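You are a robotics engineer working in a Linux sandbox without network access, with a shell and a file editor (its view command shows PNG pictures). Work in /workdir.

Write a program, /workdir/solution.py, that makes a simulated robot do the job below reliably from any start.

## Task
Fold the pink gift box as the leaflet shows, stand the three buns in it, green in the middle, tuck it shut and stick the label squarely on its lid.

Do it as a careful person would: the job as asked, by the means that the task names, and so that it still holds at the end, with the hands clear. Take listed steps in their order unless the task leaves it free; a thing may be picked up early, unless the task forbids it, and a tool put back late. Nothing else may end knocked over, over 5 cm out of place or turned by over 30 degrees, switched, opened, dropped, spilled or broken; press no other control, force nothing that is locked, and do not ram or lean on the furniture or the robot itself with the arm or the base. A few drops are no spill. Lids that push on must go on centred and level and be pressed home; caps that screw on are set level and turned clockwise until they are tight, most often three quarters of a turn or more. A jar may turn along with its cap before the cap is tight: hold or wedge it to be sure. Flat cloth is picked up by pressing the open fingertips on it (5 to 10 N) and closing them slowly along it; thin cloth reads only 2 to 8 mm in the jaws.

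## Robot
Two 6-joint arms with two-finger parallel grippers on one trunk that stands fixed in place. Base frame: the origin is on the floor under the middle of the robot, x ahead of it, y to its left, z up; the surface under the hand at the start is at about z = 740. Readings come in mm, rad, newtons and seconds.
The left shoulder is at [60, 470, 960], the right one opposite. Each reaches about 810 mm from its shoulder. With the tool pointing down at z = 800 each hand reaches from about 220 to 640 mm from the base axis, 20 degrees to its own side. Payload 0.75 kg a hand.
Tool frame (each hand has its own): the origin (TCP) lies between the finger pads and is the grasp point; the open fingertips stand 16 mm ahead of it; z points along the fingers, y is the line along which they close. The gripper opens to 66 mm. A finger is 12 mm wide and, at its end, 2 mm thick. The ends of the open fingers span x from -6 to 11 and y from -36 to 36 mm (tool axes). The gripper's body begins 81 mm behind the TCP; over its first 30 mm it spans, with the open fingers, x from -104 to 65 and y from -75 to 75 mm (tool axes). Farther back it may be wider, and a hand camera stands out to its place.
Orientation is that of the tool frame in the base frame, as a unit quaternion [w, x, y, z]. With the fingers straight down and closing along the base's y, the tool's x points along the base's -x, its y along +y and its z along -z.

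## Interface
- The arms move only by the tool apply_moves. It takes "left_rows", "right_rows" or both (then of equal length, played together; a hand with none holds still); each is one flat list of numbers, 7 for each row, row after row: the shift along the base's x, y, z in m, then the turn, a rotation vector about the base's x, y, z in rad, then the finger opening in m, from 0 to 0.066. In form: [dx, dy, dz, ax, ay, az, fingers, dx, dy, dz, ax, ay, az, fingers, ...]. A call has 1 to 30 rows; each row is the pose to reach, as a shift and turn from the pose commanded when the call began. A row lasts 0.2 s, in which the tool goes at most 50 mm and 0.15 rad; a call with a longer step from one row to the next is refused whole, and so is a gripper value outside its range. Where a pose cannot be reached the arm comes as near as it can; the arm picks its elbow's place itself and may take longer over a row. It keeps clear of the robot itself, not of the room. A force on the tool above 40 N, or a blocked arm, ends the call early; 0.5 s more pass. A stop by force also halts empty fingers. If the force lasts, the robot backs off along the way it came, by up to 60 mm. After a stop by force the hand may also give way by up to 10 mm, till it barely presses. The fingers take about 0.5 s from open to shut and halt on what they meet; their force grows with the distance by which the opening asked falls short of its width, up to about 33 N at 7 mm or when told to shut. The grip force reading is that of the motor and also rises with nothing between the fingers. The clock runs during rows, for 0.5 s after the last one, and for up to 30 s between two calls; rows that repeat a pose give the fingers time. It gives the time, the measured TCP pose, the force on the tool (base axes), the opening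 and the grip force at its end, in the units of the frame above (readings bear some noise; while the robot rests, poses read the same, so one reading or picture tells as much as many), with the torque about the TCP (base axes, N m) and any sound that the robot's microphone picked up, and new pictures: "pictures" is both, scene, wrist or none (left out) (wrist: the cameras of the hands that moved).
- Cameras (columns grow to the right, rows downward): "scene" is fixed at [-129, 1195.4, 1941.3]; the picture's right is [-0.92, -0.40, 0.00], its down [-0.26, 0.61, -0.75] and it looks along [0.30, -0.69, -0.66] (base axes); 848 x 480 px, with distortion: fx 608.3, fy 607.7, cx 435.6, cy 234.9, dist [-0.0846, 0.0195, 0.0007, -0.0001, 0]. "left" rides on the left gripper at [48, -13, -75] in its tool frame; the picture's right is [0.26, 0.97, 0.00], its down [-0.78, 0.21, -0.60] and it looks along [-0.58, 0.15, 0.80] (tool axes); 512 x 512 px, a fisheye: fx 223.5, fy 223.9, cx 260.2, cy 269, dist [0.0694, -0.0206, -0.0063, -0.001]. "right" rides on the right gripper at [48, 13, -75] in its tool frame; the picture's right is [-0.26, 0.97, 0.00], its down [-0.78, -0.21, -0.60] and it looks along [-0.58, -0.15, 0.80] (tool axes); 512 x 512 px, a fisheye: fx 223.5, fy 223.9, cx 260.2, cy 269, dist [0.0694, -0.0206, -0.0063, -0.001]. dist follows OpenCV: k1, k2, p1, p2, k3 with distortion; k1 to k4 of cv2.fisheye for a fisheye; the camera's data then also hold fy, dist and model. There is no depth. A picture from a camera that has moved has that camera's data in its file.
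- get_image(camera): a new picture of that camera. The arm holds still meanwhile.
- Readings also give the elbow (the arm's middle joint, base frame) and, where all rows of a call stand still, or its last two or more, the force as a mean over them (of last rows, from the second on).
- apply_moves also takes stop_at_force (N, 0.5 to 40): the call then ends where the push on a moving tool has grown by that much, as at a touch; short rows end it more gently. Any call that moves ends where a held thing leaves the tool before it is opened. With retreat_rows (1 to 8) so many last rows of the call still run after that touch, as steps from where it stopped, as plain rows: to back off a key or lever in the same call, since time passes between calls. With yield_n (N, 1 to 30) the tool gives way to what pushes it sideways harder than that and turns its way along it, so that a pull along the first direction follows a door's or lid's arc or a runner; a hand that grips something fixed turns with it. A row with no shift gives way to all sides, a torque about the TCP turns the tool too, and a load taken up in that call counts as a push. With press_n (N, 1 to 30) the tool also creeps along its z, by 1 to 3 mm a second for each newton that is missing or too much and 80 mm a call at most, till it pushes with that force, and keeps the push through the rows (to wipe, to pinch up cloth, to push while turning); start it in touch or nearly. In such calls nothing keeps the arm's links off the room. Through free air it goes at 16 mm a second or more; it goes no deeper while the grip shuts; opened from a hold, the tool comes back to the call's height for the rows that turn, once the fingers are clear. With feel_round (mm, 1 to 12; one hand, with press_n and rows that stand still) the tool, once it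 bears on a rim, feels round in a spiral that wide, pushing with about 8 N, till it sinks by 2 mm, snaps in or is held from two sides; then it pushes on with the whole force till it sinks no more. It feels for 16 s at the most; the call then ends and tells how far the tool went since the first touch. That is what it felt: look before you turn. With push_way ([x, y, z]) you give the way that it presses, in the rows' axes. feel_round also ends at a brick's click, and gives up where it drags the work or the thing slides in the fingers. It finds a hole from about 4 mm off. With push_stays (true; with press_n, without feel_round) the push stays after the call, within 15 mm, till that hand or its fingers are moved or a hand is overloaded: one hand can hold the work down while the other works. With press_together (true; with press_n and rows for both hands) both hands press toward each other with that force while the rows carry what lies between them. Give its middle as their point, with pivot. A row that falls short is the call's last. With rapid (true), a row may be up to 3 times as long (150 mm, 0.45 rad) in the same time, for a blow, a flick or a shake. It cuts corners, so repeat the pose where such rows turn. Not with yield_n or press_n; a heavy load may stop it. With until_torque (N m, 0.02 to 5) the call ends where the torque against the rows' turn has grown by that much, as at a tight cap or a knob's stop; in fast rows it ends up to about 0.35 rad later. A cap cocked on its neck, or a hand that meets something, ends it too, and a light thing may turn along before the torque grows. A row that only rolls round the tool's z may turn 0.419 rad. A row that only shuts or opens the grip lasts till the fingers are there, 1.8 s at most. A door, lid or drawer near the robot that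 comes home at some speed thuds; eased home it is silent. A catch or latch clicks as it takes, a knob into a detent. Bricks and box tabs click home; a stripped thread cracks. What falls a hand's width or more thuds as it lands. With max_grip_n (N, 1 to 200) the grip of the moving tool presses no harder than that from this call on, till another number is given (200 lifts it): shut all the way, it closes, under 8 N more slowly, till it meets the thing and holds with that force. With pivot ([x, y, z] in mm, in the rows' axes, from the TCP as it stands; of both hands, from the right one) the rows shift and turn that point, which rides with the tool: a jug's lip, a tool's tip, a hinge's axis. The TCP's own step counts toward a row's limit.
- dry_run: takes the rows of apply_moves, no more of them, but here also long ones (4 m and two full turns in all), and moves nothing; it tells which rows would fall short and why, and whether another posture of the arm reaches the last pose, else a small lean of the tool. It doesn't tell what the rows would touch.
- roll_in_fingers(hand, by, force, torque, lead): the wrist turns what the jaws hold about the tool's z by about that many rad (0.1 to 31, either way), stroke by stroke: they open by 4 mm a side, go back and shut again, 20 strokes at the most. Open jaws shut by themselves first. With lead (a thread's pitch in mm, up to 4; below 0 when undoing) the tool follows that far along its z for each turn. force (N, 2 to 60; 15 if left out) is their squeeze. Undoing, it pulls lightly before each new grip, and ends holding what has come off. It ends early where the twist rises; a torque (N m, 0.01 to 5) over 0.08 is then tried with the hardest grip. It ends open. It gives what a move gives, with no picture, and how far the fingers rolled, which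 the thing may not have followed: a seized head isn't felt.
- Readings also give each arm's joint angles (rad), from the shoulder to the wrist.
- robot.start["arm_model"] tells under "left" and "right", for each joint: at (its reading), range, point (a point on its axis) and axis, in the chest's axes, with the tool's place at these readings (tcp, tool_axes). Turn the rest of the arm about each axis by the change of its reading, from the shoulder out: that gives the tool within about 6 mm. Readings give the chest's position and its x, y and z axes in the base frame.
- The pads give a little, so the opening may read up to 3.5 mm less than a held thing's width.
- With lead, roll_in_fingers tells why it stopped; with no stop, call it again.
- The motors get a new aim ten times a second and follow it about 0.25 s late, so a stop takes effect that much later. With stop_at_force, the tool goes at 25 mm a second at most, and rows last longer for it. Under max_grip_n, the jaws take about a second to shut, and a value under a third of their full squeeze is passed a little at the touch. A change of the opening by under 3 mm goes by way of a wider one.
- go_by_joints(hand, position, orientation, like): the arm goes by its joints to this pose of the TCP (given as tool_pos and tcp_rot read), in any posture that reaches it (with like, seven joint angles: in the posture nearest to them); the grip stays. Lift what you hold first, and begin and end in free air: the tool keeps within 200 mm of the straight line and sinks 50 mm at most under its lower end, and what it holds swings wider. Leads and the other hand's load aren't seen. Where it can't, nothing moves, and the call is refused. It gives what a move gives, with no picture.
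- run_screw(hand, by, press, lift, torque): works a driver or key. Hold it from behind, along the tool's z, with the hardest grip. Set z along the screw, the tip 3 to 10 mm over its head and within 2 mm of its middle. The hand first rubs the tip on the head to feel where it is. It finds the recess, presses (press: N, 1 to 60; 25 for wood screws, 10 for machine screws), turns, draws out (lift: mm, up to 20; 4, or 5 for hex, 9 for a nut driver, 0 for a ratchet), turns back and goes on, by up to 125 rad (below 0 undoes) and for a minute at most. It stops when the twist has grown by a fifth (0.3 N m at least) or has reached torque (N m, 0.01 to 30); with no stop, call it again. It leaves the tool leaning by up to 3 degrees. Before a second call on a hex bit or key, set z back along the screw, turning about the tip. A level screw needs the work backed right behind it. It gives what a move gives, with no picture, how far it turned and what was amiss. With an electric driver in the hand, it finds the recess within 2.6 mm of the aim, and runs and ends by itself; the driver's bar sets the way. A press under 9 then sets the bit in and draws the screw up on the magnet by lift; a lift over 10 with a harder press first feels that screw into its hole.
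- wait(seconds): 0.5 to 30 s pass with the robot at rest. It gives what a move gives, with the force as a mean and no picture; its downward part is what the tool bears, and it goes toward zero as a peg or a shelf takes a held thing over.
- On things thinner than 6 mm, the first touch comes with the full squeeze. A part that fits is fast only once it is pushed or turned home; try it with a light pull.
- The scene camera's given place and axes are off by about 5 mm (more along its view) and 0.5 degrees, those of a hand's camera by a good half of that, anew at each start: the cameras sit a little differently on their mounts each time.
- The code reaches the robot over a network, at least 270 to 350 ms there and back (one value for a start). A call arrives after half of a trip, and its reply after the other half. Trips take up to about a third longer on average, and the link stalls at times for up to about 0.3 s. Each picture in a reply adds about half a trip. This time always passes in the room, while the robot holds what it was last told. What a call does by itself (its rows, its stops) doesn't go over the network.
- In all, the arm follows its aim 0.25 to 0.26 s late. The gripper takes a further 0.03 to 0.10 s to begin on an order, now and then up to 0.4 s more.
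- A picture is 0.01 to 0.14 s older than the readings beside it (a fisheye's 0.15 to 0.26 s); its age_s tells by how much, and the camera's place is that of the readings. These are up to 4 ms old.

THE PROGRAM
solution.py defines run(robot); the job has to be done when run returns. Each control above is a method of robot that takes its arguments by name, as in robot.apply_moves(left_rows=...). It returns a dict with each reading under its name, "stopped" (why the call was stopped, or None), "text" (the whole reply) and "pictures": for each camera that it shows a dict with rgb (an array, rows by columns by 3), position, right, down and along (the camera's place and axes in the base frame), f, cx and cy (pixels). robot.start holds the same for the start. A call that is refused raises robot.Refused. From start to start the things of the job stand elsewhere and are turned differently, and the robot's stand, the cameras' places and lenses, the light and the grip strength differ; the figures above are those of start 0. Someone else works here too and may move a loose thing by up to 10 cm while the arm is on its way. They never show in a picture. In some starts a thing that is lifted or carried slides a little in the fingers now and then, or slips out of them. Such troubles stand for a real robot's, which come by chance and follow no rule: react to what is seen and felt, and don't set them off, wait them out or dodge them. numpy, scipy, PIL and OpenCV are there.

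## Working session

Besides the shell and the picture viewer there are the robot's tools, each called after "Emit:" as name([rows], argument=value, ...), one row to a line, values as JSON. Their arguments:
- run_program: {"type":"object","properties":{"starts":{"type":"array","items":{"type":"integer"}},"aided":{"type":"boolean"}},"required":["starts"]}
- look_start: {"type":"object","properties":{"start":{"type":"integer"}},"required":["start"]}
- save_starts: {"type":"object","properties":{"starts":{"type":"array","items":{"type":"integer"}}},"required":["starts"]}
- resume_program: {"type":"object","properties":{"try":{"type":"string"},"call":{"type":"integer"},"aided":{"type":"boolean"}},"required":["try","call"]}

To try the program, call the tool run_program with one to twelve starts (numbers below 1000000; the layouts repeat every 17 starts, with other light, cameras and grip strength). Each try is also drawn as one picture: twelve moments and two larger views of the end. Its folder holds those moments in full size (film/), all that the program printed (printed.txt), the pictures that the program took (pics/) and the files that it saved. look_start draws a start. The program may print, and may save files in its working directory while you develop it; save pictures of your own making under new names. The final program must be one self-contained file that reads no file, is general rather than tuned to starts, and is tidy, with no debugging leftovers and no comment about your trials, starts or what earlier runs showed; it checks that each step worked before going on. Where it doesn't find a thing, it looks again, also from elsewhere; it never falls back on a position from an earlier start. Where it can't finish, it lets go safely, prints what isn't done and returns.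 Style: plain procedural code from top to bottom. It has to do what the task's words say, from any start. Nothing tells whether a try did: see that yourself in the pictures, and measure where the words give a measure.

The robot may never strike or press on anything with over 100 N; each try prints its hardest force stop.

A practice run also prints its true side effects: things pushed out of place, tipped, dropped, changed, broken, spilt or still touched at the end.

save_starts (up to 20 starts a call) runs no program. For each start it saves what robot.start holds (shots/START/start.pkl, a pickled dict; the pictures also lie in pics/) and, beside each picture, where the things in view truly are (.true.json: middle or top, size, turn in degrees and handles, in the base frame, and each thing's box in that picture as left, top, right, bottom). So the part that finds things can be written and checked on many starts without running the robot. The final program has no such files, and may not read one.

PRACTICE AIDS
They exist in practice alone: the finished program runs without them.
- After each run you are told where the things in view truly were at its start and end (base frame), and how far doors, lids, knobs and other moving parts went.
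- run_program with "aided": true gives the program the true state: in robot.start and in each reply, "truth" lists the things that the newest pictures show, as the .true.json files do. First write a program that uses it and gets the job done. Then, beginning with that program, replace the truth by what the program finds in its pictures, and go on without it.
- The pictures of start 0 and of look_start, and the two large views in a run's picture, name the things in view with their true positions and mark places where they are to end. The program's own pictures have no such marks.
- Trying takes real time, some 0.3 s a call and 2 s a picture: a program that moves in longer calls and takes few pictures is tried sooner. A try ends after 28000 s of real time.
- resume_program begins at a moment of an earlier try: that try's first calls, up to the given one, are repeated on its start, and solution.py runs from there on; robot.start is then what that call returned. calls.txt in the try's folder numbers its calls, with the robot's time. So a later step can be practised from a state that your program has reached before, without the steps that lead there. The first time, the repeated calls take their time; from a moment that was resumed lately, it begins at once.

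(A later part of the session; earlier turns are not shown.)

```bash
cd /workdir && ls . src dev runs && wc -l src/* dev/*
```

```text
.:
__pycache__
b.sh
dev
l.sh
pics
runs
shots
solution.py
src
start0

dev:
a1.py
a2.py
a3.py
a4.py
a5.py
a6.py
a7.py
cal.pkl
cam.py
e1.py
e10.py
e11.py
e12.py
e13.py
e14.py
e15.py
e16.py
e17.py
e2.py
e3.py
e4.py
e5.py
e6.py
e7.py
e8.py
e9.py
fake.py
geom.py
kin.py
lib0.py
lib1.py
pnp0.py
q.py
search.py
sol.py
u.py
v2.py
v3.py
v4.py
v_leaf.py

runs:
002_start13
003_start1
003_start12
003_start13
003_start9
004_start12
004_start9
005_start9
006_start9
007_start9
008_start9
009_start9
010_start9
011_start9
012_start9
013_start9
014_start9
015_start9
016_start9
017_start9
018_start9
019_start9
020_start9
021_start9
022_start9
023_start9
024_start9

src:
10_arm.py
20_see.py
30_box.py
40_fold.py
80_dev.py
   358 src/10_arm.py
   235 src/20_see.py
    73 src/30_box.py
    65 src/40_fold.py
    84 src/80_dev.py
    18 dev/a1.py
     8 dev/a2.py
    19 dev/a3.py
    31 dev/a4.py
    19 dev/a5.py
     8 dev/a6.py
    38 dev/a7.py
   384 dev/cal.pkl
    44 dev/cam.py
    13 dev/e1.py
    30 dev/e10.py
    57 dev/e11.py
    28 dev/e12.py
    33 dev/e13.py
    25 dev/e14.py
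    39 dev/e15.py
    41 dev/e16.py
    11 dev/e17.py
    17 dev/e2.py
    17 dev/e3.py
    17 dev/e4.py
    25 dev/e5.py
    16 dev/e6.py
    23 dev/e7.py
    26 dev/e8.py
    19 dev/e9.py
    77 dev/fake.py
    23 dev/geom.py
    42 dev/kin.py
    34 dev/lib0.py
    30 dev/lib1.py
    56 dev/pnp0.py
     7 dev/q.py
    41 dev/search.py
   815 dev/sol.py
    22 dev/u.py
    10 dev/v2.py
     8 dev/v3.py
    12 dev/v4.py
     8 dev/v_leaf.py
  3006 total
```

```bash
cd /workdir && cat src/10_arm.py
```

```text
import cv2
import numpy as np
from scipy.ndimage import map_coordinates
from scipy.spatial.transform import Rotation

HANDS = ("left", "right")
SIDE = {"left": 1, "right": -1}
OTHER = {"left": "right", "right": "left"}
TABLE = 740.0
UP = np.array([0.0, 0.0, 1.0])
DOWN = np.diag([-1.0, 1.0, -1.0])

# The arm: link lengths (mm), joint limits (rad), friction dead bands (rad), give (rad per N mm).
UPPER, KNEE = np.hypot(300, 59.55), np.arctan2(59.55, 300)
FORE, HAND = 300.0, 199.7
TIP = np.array([3.0, 0.0, 16.0])
Q_LOW = np.array([-3.0, -1.78, 0.32, -3.0, -1.8, -3.0])
Q_HIGH = np.array([3.0, 1.2, 3.05, 3.0, 2.16, 3.0])
DEAD_BAND = np.array([4.6, 11.7, 7.1, 1.5, 1.1, 4.5]) / 1000
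GIVE = 1 / np.array([43e3, 200e3, 170e3, 78e3, 37e3, 10.4e3])

# What the program knows: the robot, its last reply, both arms, the box.
W = {}


class Trouble(Exception):
    """A step did not work out."""


# ---------------------------------------------------------------- geometry

def rot_x(a):
    c, s = np.cos(a), np.sin(a)
    return np.array([[1, 0, 0], [0, c, -s], [0, s, c]])


def rot_y(a):
    c, s = np.cos(a), np.sin(a)
    return np.array([[c, 0, s], [0, 1, 0], [-s, 0, c]])


def rot_z(a):
    c, s = np.cos(a), np.sin(a)
    return np.array([[c, -s, 0], [s, c, 0], [0, 0, 1]])


def rx(deg):
    return rot_x(np.radians(deg))


def ry(deg):
    return rot_y(np.radians(deg))


def rz(deg):
    return rot_z(np.radians(deg))


def turn(vector):
    return cv2.Rodrigues(np.asarray(vector, float))[0]


def turn_of(R):
    return Rotation.from_matrix(R).as_rotvec()


def vec(*values):
    return np.array(values, float)


def norm(v):
    return np.linalg.norm(v, axis=-1)


def unit(v):
    return v / (norm(v)[..., None] + 1e-12)


def aim(heading, lean, roll=0):
    """Fingers leaning from straight down toward a heading; at roll 0 the camera trails them."""
    return rz(heading) @ ry(-lean) @ DOWN @ rz(roll)


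# ---------------------------------------------------------------- kinematics

def chain(hand, q):
    """TCP, tool axes, joint points and joint axes of the nominal arm."""
    s = -SIDE[hand]
    shoulder = vec(60, -470 * s, 960)
    A = rot_z(s * q[0])
    B = A @ rot_y(q[1])
    C = B @ rot_y(q[2])
    D = C @ rot_z(s * q[3])
    E = D @ rot_y(q[4])
    R = E @ rot_z(s * q[5])
    elbow = shoulder + B @ vec(59.55, 0, 300)
    wrist = elbow + C[:, 2] * FORE
    points = np.array([shoulder, shoulder, elbow, wrist, wrist, wrist])
    axes = np.array([s * A[:, 2], B[:, 1], C[:, 1], s * C[:, 2], D[:, 1], s * E[:, 2]])
    return wrist + R[:, 2] * HAND, R, points, axes


def jacobian(hand, q, ahead=(0, 0, 0)):
    p, R, points, axes = chain(hand, q)
    return np.vstack([np.cross(axes, p + R @ ahead - points).T, axes.T])


def nominal_joints(hand, p, R):
    """Joints of the nominal arm for a TCP pose, in both postures of the wrist."""
    s = -SIDE[hand]
    w = p - R[:, 2] * HAND - vec(60, -470 * s, 960)
    c = (w @ w - UPPER ** 2 - FORE ** 2) / (2 * UPPER * FORE)
    if abs(c) > 1:
        return []
    bend = np.arccos(c)
    pitch = np.arctan2(np.hypot(w[0], w[1]), w[2]) - np.arctan2(FORE * np.sin(bend), UPPER + FORE * c)
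    yaw = np.arctan2(w[1], w[0])
    M = (rot_z(yaw) @ rot_y(pitch + bend)).T @ R
    return [vec(s * yaw, pitch - KNEE, bend + KNEE, s * np.arctan2(f * M[1, 2], f * M[0, 2]),
                f * np.arccos(np.clip(M[2, 2], -1, 1)), s * np.arctan2(f * M[2, 1], -f * M[2, 0]))
            for f in (1, -1)]


def sag(hand, q):
    """How far each joint rests beyond its command under the arm's weight."""
    _, R, points, axes = chain(hand, q)
    lever = np.cross(-UP, axes)
    return (lever @ R[:, 0] * vec(0, -0.6, 1.2, -1.4, -1.0, -4.2)
            + lever @ R[:, 2] * vec(0, 2.2, 3.1, 10.3, 5.9, 0)
            + lever @ (points[3] - points[2]) * vec(0, 12.7, 7.4, 0, 0, 0) / 300
            + lever @ (points[2] - points[0]) * vec(0, 14.6, 0, 0, 0, 0) / 300) / 1000


def tip_pose(hand, q, cal=None):
    """True fingertip pose at joint readings q.

    cal: joint offsets (0:6, mrad), shift and turn of the arm's foot (6:12), of its camera (12:18).
    """
    cal = W[hand]["cal"] if cal is None else cal
    p, R = chain(hand, q + cal[:6] / 1000)[:2]
    B, foot = turn(cal[9:12] / 1000), vec(60, 470 * SIDE[hand], 830)
    return foot + cal[6:9] + B @ (p + R @ TIP - foot), B @ R


def postures(hand, p, R):
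    """All joint readings that put the true fingertips at a pose."""
    cal = W[hand]["cal"]
    B, foot = turn(cal[9:12] / 1000), vec(60, 470 * SIDE[hand], 830)
    both = nominal_joints(hand, foot + B.T @ (p - R @ TIP - foot - cal[6:9]), B.T @ R)
    return [q for q in (q - cal[:6] / 1000 for q in both) if (q > Q_LOW).all() and (q < Q_HIGH).all()]


def joints_for(hand, p, R, near):
    """The posture for a pose that is nearest to `near`, or None if the pose is out of reach."""
    return min(postures(hand, p, R), key=lambda q: np.abs(q - near).sum(), default=None)


def read_tcp(reply, hand):
    w, x, y, z = reply[hand + "_tcp_rot"]
    return vec(*reply[hand + "_tool_pos"]), Rotation.from_quat([x, y, z, w]).as_matrix()


def read_joints(reply, hand):
    """The joint readings, sharpened by the finer reading of the tool's pose."""
    q = np.delete(vec(*reply[hand + "_joint angles"]), 2)
    p, R = chain(hand, q)[:2]
    p_read, R_read = read_tcp(reply, hand)
    weight = vec(6, 6, 6, 800, 800, 800)
    J = jacobian(hand, q) * weight[:, None]
    miss = np.r_[p_read - p, turn_of(R_read @ R.T)] * weight
    return q + np.linalg.solve(J.T @ J + np.eye(6) * 1400 ** 2, J.T @ miss)


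# ---------------------------------------------------------------- motion

def begin(robot):
    W.clear()
    W.update(robot=robot, heard=[])
    for hand in HANDS:
        q = read_joints(robot.start, hand)
        W[hand] = dict(cal=np.zeros(18), goal=q, gap=66.0, push=np.zeros(3), trim=np.zeros(6),
                       way=np.zeros(6), command=(chain(hand, q - sag(hand, q))[0], DOWN), drift=0)
    take_reply(robot.start)


def take_reply(reply):
    W["reply"] = reply
    for hand in HANDS:
        W[hand]["q"] = read_joints(reply, hand)


def tip(hand):
    """Where the fingertips are."""
    return tip_pose(hand, W[hand]["q"])


def goal(hand):
    """Where the fingertips were last sent."""
    return tip_pose(hand, W[hand]["goal"])


def command_for(hand, q, way, push):
    """The TCP command under which the joints come to q and the fingertips push as told."""
    load = GIVE * (jacobian(hand, q, TIP)[:3].T @ push)
    ordered = q + DEAD_BAND * way - sag(hand, q) + load + W[hand]["trim"]
    return chain(hand, np.clip(ordered, Q_LOW - 0.03, Q_HIGH + 0.015))[:2]


def play(tracks, hold=0, **options):
    """Send rows of (joints, gap, push) per hand. A hand without a track rests in its dead band."""
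    count = max(len(track) for track in tracks.values()) + hold
    for first in range(0, count, 30):
        rows, begun = {}, {hand: W[hand]["goal"] for hand in HANDS}
        for hand in HANDS:
            arm = W[hand]
            if hand not in tracks:
                if not arm["way"].any() or options.get("pictures") == "wrist":
                    continue
                arm["way"] = np.zeros(6)
            track = tracks.get(hand) or [(arm["goal"], arm["gap"], arm["push"])]
            p0, R0 = arm["command"]
            rows[hand + "_rows"] = []
            for k in range(first, min(first + 30, count)):
                q, arm["gap"], arm["push"] = track[min(k, len(track) - 1)]
                arm["way"] = np.clip(arm["way"] + (q - arm["goal"]) / 0.0006, -1, 1)
                arm["goal"] = q
                p, R = arm["command"] = command_for(hand, q, arm["way"], arm["push"])
                row = np.r_[(p - p0) / 1000, turn_of(R @ R0.T), np.clip(arm["gap"], 0, 66) / 1000]
                rows[hand + "_rows"] += row.tolist()
        last = first + 30 >= count
        reply = W["robot"].apply_moves(**rows, **{k: v for k, v in options.items() if last or k != "pictures"})
        take_reply(reply)
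        short = [key for key in reply if "out of reach" in key]
        if reply["stopped"] or short:
            for hand in HANDS:
                if hand + "_rows" in rows:
                    W[hand].update(command=read_tcp(reply, hand), goal=W[hand]["q"], drift=0,
                                   way=np.zeros(6), trim=np.zeros(6), push=np.zeros(3))
            raise Trouble("the arm stopped: %s" % (reply["stopped"] or reply[short[0]]))
    return reply


def pose(p=None, R=None, gap=None, push=(0, 0, 0)):
    """A waypoint for the fingertips; what is left out stays as it is."""
    return dict(p=p, R=R, gap=gap, push=vec(*push))


def plan(paths, speed, begins=None):
    """Rows along straight lines through each hand's waypoints; hands reach their n-th together."""
    tracks = {hand: [] for hand in paths}
    begins = begins or {hand: W[hand]["goal"] for hand in paths}
    state = {hand: (*tip_pose(hand, q), W[hand]["gap"], W[hand]["push"], q) for hand, q in begins.items()}
    for k in range(max(len(path) for path in paths.values())):
        ends, steps = {}, 1
        for hand, path in paths.items():
            point, (p0, R0, gap0, push0, _) = path[min(k, len(path) - 1)], state[hand]
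            p, R, gap = (old if point[key] is None else point[key]
                         for key, old in (("p", p0), ("R", R0), ("gap", gap0)))
            ends[hand] = (p, R, gap, point["push"])
            steps = max(steps, norm(p - p0) / (0.2 * speed), norm(turn_of(R @ R0.T)) / 0.1,
                        abs(gap - gap0) / (0.4 * speed), norm(point["push"] - push0) / 4)
        steps = int(np.ceil(steps - 1e-6))
        for hand, (p, R, gap, push) in ends.items():
            p0, R0, gap0, push0, q = state[hand]
            swing = turn_of(R @ R0.T)
            for t in np.arange(1, steps + 1) / steps:
                after = joints_for(hand, p0 + (p - p0) * t, turn(swing * t) @ R0, q)
                if after is None or np.abs(after - q).max() > 0.7:
                    raise Trouble("the %s hand cannot reach %s" % (hand, np.round(p0 + (p - p0) * t)))
                q = after
                tracks[hand].append((q, gap0 + (gap - gap0) * t, push0 + (push - push0) * t))
            state[hand] = (p, R, gap, push, q)
    return tracks


def move(hand, *path, speed=100, **options):
    return play(plan({hand: path}, speed), **options)


def move_both(paths, speed=100, **options):
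    return play(plan(paths, speed), **options)


def posture_for(hand, path):
    """The posture at a path's first waypoint from which the hand best follows the rest."""
    best, lowest = None, np.inf
    for q in postures(hand, path[0]["p"], path[0]["R"]):
        try:
            rows = np.array([row[0] for row in plan({hand: path}, 200, {hand: q})[hand]])
        except Trouble:
            continue
        room = np.minimum(rows - Q_LOW, Q_HIGH - rows)[:, 3:].min()
        cost = np.abs(q - W[hand]["goal"]).sum() + 2 * abs(q[3]) + 30 * max(0.3 - room, 0)
        if cost < lowest:
            best, lowest = q, cost
    if best is None:
        raise Trouble("the %s hand cannot work at %s" % (hand, np.round(path[0]["p"])))
    return best


def travel(paths, **options):
    """Go through free air by the joints to each path's first waypoint, the fingertips in a straight line."""
    targets = {hand: path[0] for hand, path in paths.items()}
    ends = {hand: posture_for(hand, path) for hand, path in paths.items()}
    steps = 2
    while True:
        tracks, worst = {}, 0
        for hand, end in ends.items():
            arm, point = W[hand], targets[hand]
            p0, R0 = start = goal(hand)
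            gap = arm["gap"] if point["gap"] is None else point["gap"]
            tracks[hand], q0 = [], arm["goal"]
            for t in np.arange(1, steps + 1) / steps:
                q = arm["goal"] + (end - arm["goal"]) * t
                p, R = tip_pose(hand, q)
                line = start[0] + (point["p"] - start[0]) * t
                for _ in range(3):
                    J = jacobian(hand, q, TIP)[:3, :3]
                    q[:3] += np.linalg.solve(J.T @ J + np.eye(3) * 30 ** 2, J.T @ (line - p))
                    q = np.clip(q, Q_LOW, Q_HIGH)
                    p, R = tip_pose(hand, q)
                worst = max(worst, norm(p - p0) / 32, norm(turn_of(R @ R0.T)) / 0.115, np.abs(q - q0).max() / 0.2)
                p0, R0, q0 = p, R, q
                tracks[hand].append((q, gap, np.zeros(3)))
        if worst <= 1 or steps > 150:
            break
        steps = int(steps * min(worst, 4)) + 1
    for hand in ends:
        W[hand]["trim"] = np.zeros(6)
    reply = play(tracks, **options)
    for hand in ends:
        learn_command(hand)
    return reply


def learn_command(hand):
    """In free air, what the hand misses its goal by tells where the robot's own command stands."""
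    arm = W[hand]
    arm["drift"] += 1
    gain = max(1 / arm["drift"], 0.15)
    (p, R), (p_goal, R_goal) = chain(hand, arm["q"])[:2], chain(hand, arm["goal"])[:2]
    arm["command"] = (arm["command"][0] + gain * (p - p_goal),
                      turn(gain * turn_of(R @ R_goal.T)) @ arm["command"][1])


def settle(*hands, within=0.7, tries=3):
    """Trim the command until the hands, which must be free to move, stand at their goals."""
    for _ in range(tries):
        off = [hand for hand in hands if norm(tip(hand)[0] - goal(hand)[0]) > within]
        if not off:
            return
        for hand in off:
            arm = W[hand]
            miss = arm["goal"] - arm["q"]
            back = miss * arm["way"] <= 0
            arm["trim"] = arm["trim"] + miss * (np.abs(arm["way"]) > 0.5)
            arm["way"] = np.where(back, np.clip(miss / 0.001, -1, 1), arm["way"])
        play({hand: [] for hand in off}, hold=1)
```

```bash
cd /workdir && cat src/20_see.py src/30_box.py src/40_fold.py
```

```text
# ---------------------------------------------------------------- cameras

def hand_camera(hand, q, cal=None):
    """True place and axes (right, down, along) of a hand's camera."""
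    cal = W[hand]["cal"] if cal is None else cal
    p, R = tip_pose(hand, q, cal)
    place, axes = W[hand]["mount"]
    return p + R @ (place + cal[12:15]), R @ turn(cal[15:18] / 1000) @ axes


def given_camera(picture):
    axes = np.array([picture["right"], picture["down"], picture["along"]], float).T
    return vec(*picture["position"]), turn(turn_of(axes))


def note_cameras():
    start = W["robot"].start
    for hand in HANDS:
        p, R = tip(hand)
        place, axes = given_camera(start["pictures"][hand])
        W[hand]["mount"] = R.T @ (place - p), R.T @ axes
    W["scene"] = given_camera(start["pictures"]["scene"])


def view_of(camera, reply):
    """A picture with its camera's pose and the channels that the searches use."""
    view = dict(reply["pictures"][camera], camera=camera)
    view["joints"] = {hand: read_joints(reply, hand) for hand in HANDS}
    view["gaps"] = {hand: reply[hand + "_finger_gap"] for hand in HANDS}
    view["at"], view["axes"] = W["scene"] if camera == "scene" else hand_camera(camera, view["joints"][camera])
    rgb = view["smooth"] = cv2.GaussianBlur(np.asarray(view["rgb"], np.float32), (0, 0), 0.6)
    view["pink"] = (rgb[..., 0] - rgb[..., 1]) / (rgb[..., 0] + rgb[..., 1] + 20)
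    return view


def look(camera):
    reply = W["robot"].get_image(camera=camera)
    if "left_tool_pos" in reply:
        take_reply(reply)
    return view_of(camera, dict(W["reply"], pictures=reply["pictures"]))


def to_pixels(view, c):
    """Pixels of points given in the camera's axes."""
    d = view["dist"]
    if view["model"] == "fisheye":
        r = np.hypot(c[..., 0], c[..., 1]) + 1e-9
        t = np.arctan2(r, c[..., 2])
        t2 = np.minimum(t * t, 2.0)
        k = t * (1 + t2 * (d[0] + t2 * (d[1] + t2 * (d[2] + t2 * d[3])))) / r
        x, y = k * c[..., 0], k * c[..., 1]
    else:
        depth = np.maximum(c[..., 2], 1)
        a, b = c[..., 0] / depth, c[..., 1] / depth
        r2 = np.minimum(a * a + b * b, 1.5)
        k = 1 + r2 * (d[0] + r2 * (d[1] + r2 * d[4]))
        x = a * k + 2 * d[2] * a * b + d[3] * (r2 + 2 * a * a)
        y = b * k + d[2] * (r2 + 2 * b * b) + 2 * d[3] * a * b
    return np.stack([view["f"] * x + view["cx"], view["fy"] * y + view["cy"]], -1)


def project(view, points):
    return to_pixels(view, (points - view["at"]) @ view["axes"])


def rays(view, pixels):
    """Directions in the base frame of the rays through pixels."""
    pixels = np.asarray(pixels, float).reshape(-1, 2)
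    x, y = (pixels[:, 0] - view["cx"]) / view["f"], (pixels[:, 1] - view["cy"]) / view["fy"]
    d = vec(*view["dist"])
    if view["model"] == "fisheye":
        r, t = np.hypot(x, y) + 1e-9, np.linspace(0, 1.4, 500)
        t = np.interp(r, t * np.polyval(np.r_[d[::-1], 1], t * t), t)
        c = np.c_[np.sin(t) * x / r, np.sin(t) * y / r, np.cos(t)]
    else:
        c = unit(np.c_[cv2.undistortPoints(np.c_[x, y][:, None], np.eye(3), d)[:, 0], np.ones(len(x))])
    return c @ view["axes"].T


def on_level(view, pixels, z):
    way = rays(view, pixels)
    return view["at"] + way * ((z - view["at"][2]) / np.minimum(way[:, 2], -1e-3))[:, None]


def sample(image, pixels):
    """Values of an image at a two-dimensional array of pixels; zero outside it."""
    pixels = pixels.astype(np.float32)
    return cv2.remap(image, pixels[..., 0], pixels[..., 1], cv2.INTER_LINEAR)


def level_grid(x0, x1, y0, y1, z, step):
    x, y = np.meshgrid(np.arange(x0, x1, step), np.arange(y0, y1, step), indexing="ij")
    return np.stack([x, y, np.full(x.shape, float(z))], -1)


def solve(residuals, x, scale=None, rounds=3, plain=0):
    """Gauss-Newton steps; all but the last `plain` residuals count less beyond `scale`."""
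    for _ in range(rounds):
        r = residuals(x)
        J = np.array([(residuals(x + d) - r) / 0.01 for d in np.eye(len(x)) * 0.01]).T
        weight = np.ones(len(r)) if scale is None else 1 / (1 + (r / scale) ** 2)
        weight[len(r) - plain:] = 1
        information = J.T @ (J * weight[:, None]) + np.eye(len(x)) * 1e-9
        x = x - np.linalg.solve(information, J.T @ (r * weight))
    return x, residuals(x), information


# ---------------------------------------------------------------- the flat blank as a calibration target

# Box axes: x toward the lid, y to the left, origin on the table under the middle of the floor.
CARD = 2.9
HALF_OUTLINE = np.array([
    (-110, 10.5), (-110, 101), (-108, 101), (-106, 123), (-92, 147.7), (-58.5, 147.7), (-55, 144),
    (-53.3, 147), (-53.3, 162.2), (-49, 162.2), (-49, 168.5), (-46, 224.2), (-10, 224.2), (-9, 227), (0, 227),
    (9, 227), (10, 224.2), (46, 224.2), (49, 168.5), (49, 162.2), (53.3, 162.2), (53.3, 147), (55, 144),
    (58.5, 147.7), (92, 147.7), (106, 123), (107, 111), (114, 104), (119.5, 112), (131, 125.5),
    (154.5, 141.3), (185, 141.3), (202.3, 93.2), (209, 93.2), (209, 87.8), (239, 87.8), (246, 86.5),
    (253, 82), (258, 75), (260, 66), (260, 0)], float)


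def outline_samples():
    points, normals = [], []
    for a, b in zip(HALF_OUTLINE[:-1], HALF_OUTLINE[1:]):
        length, way = norm(b - a), unit(b - a)
        for t in np.arange(3, length - 2.9, 4) if length >= 10 else ():
            for s in (1, -1):
                points.append((a[0] + way[0] * t, s * (a[1] + way[1] * t), CARD))
                normals.append((-way[1], s * way[0], 0))
    return np.array(points), np.array(normals)


def box_frame(place):
    """Origin and axes for a place (x, y, heading in degrees)."""
    return vec(place[0], place[1], TABLE), rz(place[2])


def search_blank(view):
    """The place at which the blank's shape best covers the pink in a view."""
    step = 5
    pink = sample(view["pink"], project(view, level_grid(-100, 850, -550, 550, TABLE, step)))
    evidence = ((pink > 0.09).astype(np.float32) - (pink < -0.05))
    outline = np.r_[HALF_OUTLINE, HALF_OUTLINE[::-1] * (1, -1)]
    best = (-np.inf, None)
    for heading in range(-72, 73, 3):
        shape = np.zeros((121, 121), np.float32)
        corners = (outline @ rz(heading)[:2, :2].T)[:, ::-1] / step + 60
        cv2.fillPoly(shape, [np.round(corners * 16).astype(np.int32)], 1.0, shift=4)
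        shape = 2 * shape - cv2.dilate(shape, np.ones((9, 9)))
        _, score, _, (column, row) = cv2.minMaxLoc(cv2.matchTemplate(evidence, shape, cv2.TM_CCORR))
        if score > best[0]:
            best = (score, vec(-100 + (row + 60) * step, -550 + (column + 60) * step, heading))
    return best[1]


def peak(profiles, allowed):
    """Per row: the place (in samples, refined) and the height of the highest allowed value."""
    rows = np.arange(len(profiles))
    k = np.clip((profiles * allowed).argmax(1), 1, profiles.shape[1] - 2)
    before, top, after = profiles[rows, k - 1], profiles[rows, k], profiles[rows, k + 1]
    fine = np.clip(0.5 * (before - after) / np.minimum(before - 2 * top + after, -1e-6), -1, 1)
    return k + fine, top * allowed[rows, k]


def camera_over_blank(view, place):
    """The camera's pose in the blank's axes, from the blank's outline; None if that does not fit."""
    points, normals = outline_samples()
    origin, B = box_frame(place)
    at, axes = B.T @ (view["at"] - origin), B.T @ view["axes"]
    red = view["smooth"][..., 0] - 0.5 * view["smooth"][..., 1]
    for reach in (24, 16, 10, 6, 4, 3):
        pixels = to_pixels(view, (points - at) @ axes)
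        along = to_pixels(view, (points + np.cross(normals, UP) - at) @ axes) - pixels
        across = unit(np.c_[along[:, 1], -along[:, 0]])
        across *= np.sign(((to_pixels(view, (points + normals - at) @ axes) - pixels) * across).sum(1))[:, None]
        lines = pixels[:, None] + across[:, None] * np.arange(-reach - 3, reach + 3.1, 0.5)[:, None]
        pink, level = sample(view["pink"], lines), sample(red, lines)
        k, height = peak(level[:, 4:-8] - level[:, 8:-4], (pink[:, :-12] > 0.06) & (pink[:, 12:] < -0.04))
        good = height > 8
        if good.sum() < 90:
            return None
        found = (pixels + across * (k / 2 - reach)[:, None])[good]
        x, misses, information = solve(
            lambda x: ((to_pixels(view, (points[good] - at - x[:3]) @ (turn(x[3:] / 200) @ axes)) - found)
                       * across[good]).sum(1), np.zeros(6), max(0.5, reach / 6))
        at, axes = at + x[:3], turn(x[3:] / 200) @ axes
    if np.median(np.abs(misses)) > 0.45:
        return None
    return at, axes, np.linalg.inv(information)


def fit_arms(sights, place):
    """Find both arms' errors and the blank's place from the cameras' poses over the blank."""
    spread = vec(20, 15, 15, 60, 40, 40, 5, 5, 5, 10, 10, 10, 3, 3, 3, 5, 5, 5)
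    weights = [np.linalg.inv(np.linalg.cholesky(fit[2] + np.eye(6) * 0.3 ** 2)) for _, fit in sights]

    def residuals(x):
        origin, B = box_frame(x[36:])
        out = []
        for (view, (at, axes, _)), weight in zip(sights, weights):
            hand = view["camera"]
            p, R = hand_camera(hand, view["joints"][hand], x[:18] if hand == "left" else x[18:36])
            M = B.T @ R @ axes.T
            out.append(weight @ np.r_[B.T @ (p - origin) - at, 100 * (M - M.T)[[2, 0, 1], [1, 2, 0]]])
        return np.concatenate(out + [x[:36] / np.tile(spread, 2)])

    x, misses, _ = solve(residuals, np.r_[W["left"]["cal"], W["right"]["cal"], place], rounds=2)
    x, misses, _ = solve(residuals, x, scale=3, rounds=2, plain=36)
    W["left"]["cal"], W["right"]["cal"] = x[:18], x[18:36]
    return x[36:], norm(misses[:-36].reshape(-1, 6))


def park(*hands, gap=66):
    travel({hand: [pose(vec(300, 370 * SIDE[hand], 960), DOWN, gap)] for hand in hands})


def calibrate():
    """Look at the blank from several postures; this tells the arms' errors and the blank's place."""
    place = search_blank(view_of("scene", W["robot"].start))
    postures = [((370, 170, 950), 70, 10, 0), ((430, 170, 900), 130, 30, -20), ((270, 160, 900), 20, 35, 10),
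                ((330, 130, 860), 60, 35, 80), ((420, 150, 880), 95, 25, 160), ((330, 150, 870), 60, 20, -90),
                ((400, 130, 860), 60, 0, -20)]
    sights = []
    for (x, y, z), heading, lean, roll in postures:
        reply = travel({hand: [pose(vec(x, SIDE[hand] * y, z), aim(-SIDE[hand] * heading, lean, SIDE[hand] * roll), 66)]
                        for hand in HANDS}, hold=2, pictures="wrist")
        for hand in HANDS:
            view = view_of(hand, reply)
            fit = camera_over_blank(view, place) or camera_over_blank(view, search_blank(view))
            if fit:
                sights.append((view, fit))
        place, misses = fit_arms(sights, place)
    print("calibration", len(sights), place, np.round(misses, 1), W["left"]["cal"].round(1), W["right"]["cal"].round(1))  # DEV
    W["place"] = place


# ---------------------------------------------------------------- the box as hinged panels

def cos(deg):
    return np.cos(np.radians(deg))


def sin(deg):
    return np.sin(np.radians(deg))


def oblong(x0, x1, y0, y1):
    return [(x0, y0), (x1, y0), (x1, y1), (x0, y1)]


def list_panels():
    """Name: parent, a point of the hinge, the way out from it and the outline, all in the flat blank."""
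    flap = [(208.5, 87.8), (239, 87.8), (246, 86.5), (253, 82), (258, 75), (260, 66)]
    panels = {
        "floor": (None, (0, 0), (1, 0), oblong(-51.5, 51.5, -103.5, 103.5)),
        "front wall": ("floor", (-51.5, 0), (-1, 0), oblong(-110, -51.5, -101, 101)),
        "back wall": ("floor", (51.5, 0), (1, 0), oblong(51.5, 110, -101, 101)),
        "lid": ("back wall", (110, 0), (1, 0), oblong(110, 208.5, -93.2, 93.2)),
        "tuck flap": ("lid", (208.5, 0), (1, 0), [(x, -y) for x, y in flap] + flap[::-1])}
    ear = [(55, 100), (107.5, 100), (106, 123), (92, 147.7), (58.5, 147.7), (55, 144)]
    wing = [(112, 92), (202.5, 92), (185, 141.3), (154.5, 141.3), (131, 125.5), (119.5, 112), (114, 104)]
    for side, s in SIDE.items():
        for name, parent, hinge, outline in (
                ("front ear", "front wall", 100, [(-x, y) for x, y in ear[::-1]]),
                ("back ear", "back wall", 100, ear),
                ("lid wing", "lid", 92, wing),
                ("outer wall", "floor", 103.5, oblong(-53.3, 53.3, 103.5, 161.5)),
                ("wall top", side + " outer wall", 161.5, oblong(-49, 49, 161.5, 168)),
                ("inner wall", side + " wall top", 168, [(-49, 168), (49, 168), (46, 224.2), (-46, 224.2)])):
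            panels[side + " " + name] = (parent, (0, s * hinge), (0, s), [(x, s * y) for x, y in outline[::s]])
    return {name: (parent, vec(*hinge, CARD / 2), vec(*out, 0), np.array(outline, float))
            for name, (parent, hinge, out, outline) in panels.items()}


PANELS = list_panels()


def panel_frame(name, folds):
    """Shift and turn that take a panel's points from the flat blank into the box's axes."""
    parent, hinge, out, _ = PANELS[name]
    if parent is None:
        return np.zeros(3), np.eye(3)
    shift, R = panel_frame(parent, folds)
    fold = turn(np.cross(out, UP) * np.radians(folds.get(name, 0)))
    return shift + R @ (hinge - fold @ hinge), R @ fold


# ---------------------------------------------------------------- poses in the box's axes
# Both hands use the same figures: y and all azimuths count toward the hand's own side.

def grip_axes(wrist, lean, camera):
    """Tool axes with the wrist leaning toward one azimuth and the camera facing out at another."""
    return rz(wrist) @ ry(lean) @ rz(camera - 180 - wrist) @ DOWN


def at(hand, point, R=None, gap=None, push=(0, 0, 0), finger=0):
    """A waypoint in the box's axes. With finger = +1 or -1 the point is that fingertip's inner edge."""
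    origin, B = box_frame(W["place"])
    mirror = np.diag([1.0, SIDE[hand], 1.0])
    B = B @ mirror
    point = vec(*point) - (finger * gap / 2 * R[:, 1] if finger else 0)
    return pose(origin + B @ point, None if R is None else B @ R @ mirror, gap, B @ vec(*push))


def in_box(hand, p):
    origin, B = box_frame(W["place"])
    return (p - origin) @ B * vec(1, SIDE[hand], 1)


# ---------------------------------------------------------------- folding

def on_card(hand, x, y, R, gap, above=0, force=0):
    """A waypoint at which the lowest corner of the fingertips stands on the flat card, or above it."""
    corner = 5 * abs(R[2, 0]) + (gap / 2 + 2) * abs(R[2, 1])
    return at(hand, (x, y, 2.4 + corner + above), R, gap, (0, 0, -force))


def hold_down(hand, x, y, R, force=17, gap=66, above=80):
    """Press the card onto the table with the fingertips."""
    path = [on_card(hand, x, y, R, gap, *step) for step in ((above, 0), (8, 0), (0.5, 0), (0, force))]
    travel({hand: path})
    move(hand, *path[1:])


def let_go(hand, rise=70):
    p, R = goal(hand)
    move(hand, pose(p), pose(p + 4 * UP), pose(p + rise * UP))


def pry(hand, hinge, out, length, camera, angle):
    """Lever a flat panel up: one fingertip stands on its crease, the other grips its edge."""
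    way, hinge = vec(cos(out), sin(out), 0), vec(*hinge, 0)
    outer = 1 if grip_axes(0, 0, camera)[:, 1] @ way > 0 else -1

    def at_edge(lean, off, z, down=0, inward=0):
        return at(hand, hinge + way * (length + off) + UP * z, grip_axes(out, lean, camera), length,
                  -UP * down - way * inward, outer)

    def on_crease(lean, inward=0):
        return dict(at(hand, hinge + UP * 2.4, grip_axes(out, lean, camera), length,
                       -UP * 12 - way * inward, -outer), gap=length - 20)

    travel({hand: [at_edge(5, 6, 40), on_crease(0), on_crease(-angle)]})
    move(hand, at_edge(5, 6, 8))
    move(hand, at_edge(5, 6, 3), at_edge(5, 5, 0), at_edge(5, 0, 0, 1, 3.5), at_edge(5, 0, 0, 3, 3.5),
         at_edge(2.2, 0, 0, 12, 3.5), speed=40)
    W[hand]["gap"] = length - 20
    reply = move(hand, *[on_crease(lean, 3.5) for lean in (2.2, 2.2, 2.2, 1.2, 0.2)],
                 *[on_crease(-lean) for lean in np.linspace(3, angle, int(angle / 5))], max_grip_n=9)
    where(hand, "pried")  # DEV
    W[hand]["gap"] = length + 4
    wide = min(length + 12, 66)
    move(hand, at(hand, hinge + UP * 4, grip_axes(out, -angle, camera), wide, finger=-outer),
         at(hand, hinge + UP * 45, grip_axes(out, 5 - angle, camera), wide, finger=-outer), max_grip_n=200)
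    return reply[hand + "_finger_gap"] > length - 7


def on_panel(hand, name, folds, point, R=None, gap=None, push=(0, 0, 0), finger=0):
    """A waypoint that rides on a panel of the left half, mirrored for the right hand."""
    shift, P = panel_frame(name, folds)
    return with_folds(hand, folds, at(hand, shift + P @ vec(*point), None if R is None else P @ R, gap, P @ vec(*push), finger))  # DEV
    return at(hand, shift + P @ vec(*point), None if R is None else P @ R, gap, P @ vec(*push), finger)


def slide(hand, place, x, y, R, gap=66):
    """Drag the card to another place with the fingertips on its floor."""
    hold_down(hand, x, y, R, 10, gap)
    path = []
    for W["place"] in np.linspace(W["place"], place, 5)[1:]:
        path.append(at(hand, (x, y, 2.5), R, push=(0, 0, -10)))
    move(hand, *path, *[at(hand, (x, y, 2.5), push=(0, 0, -f)) for f in (8, 6, 4, 2, 0)],
         at(hand, (x, y, 5)), at(hand, (x, y, 70)), speed=60)
```

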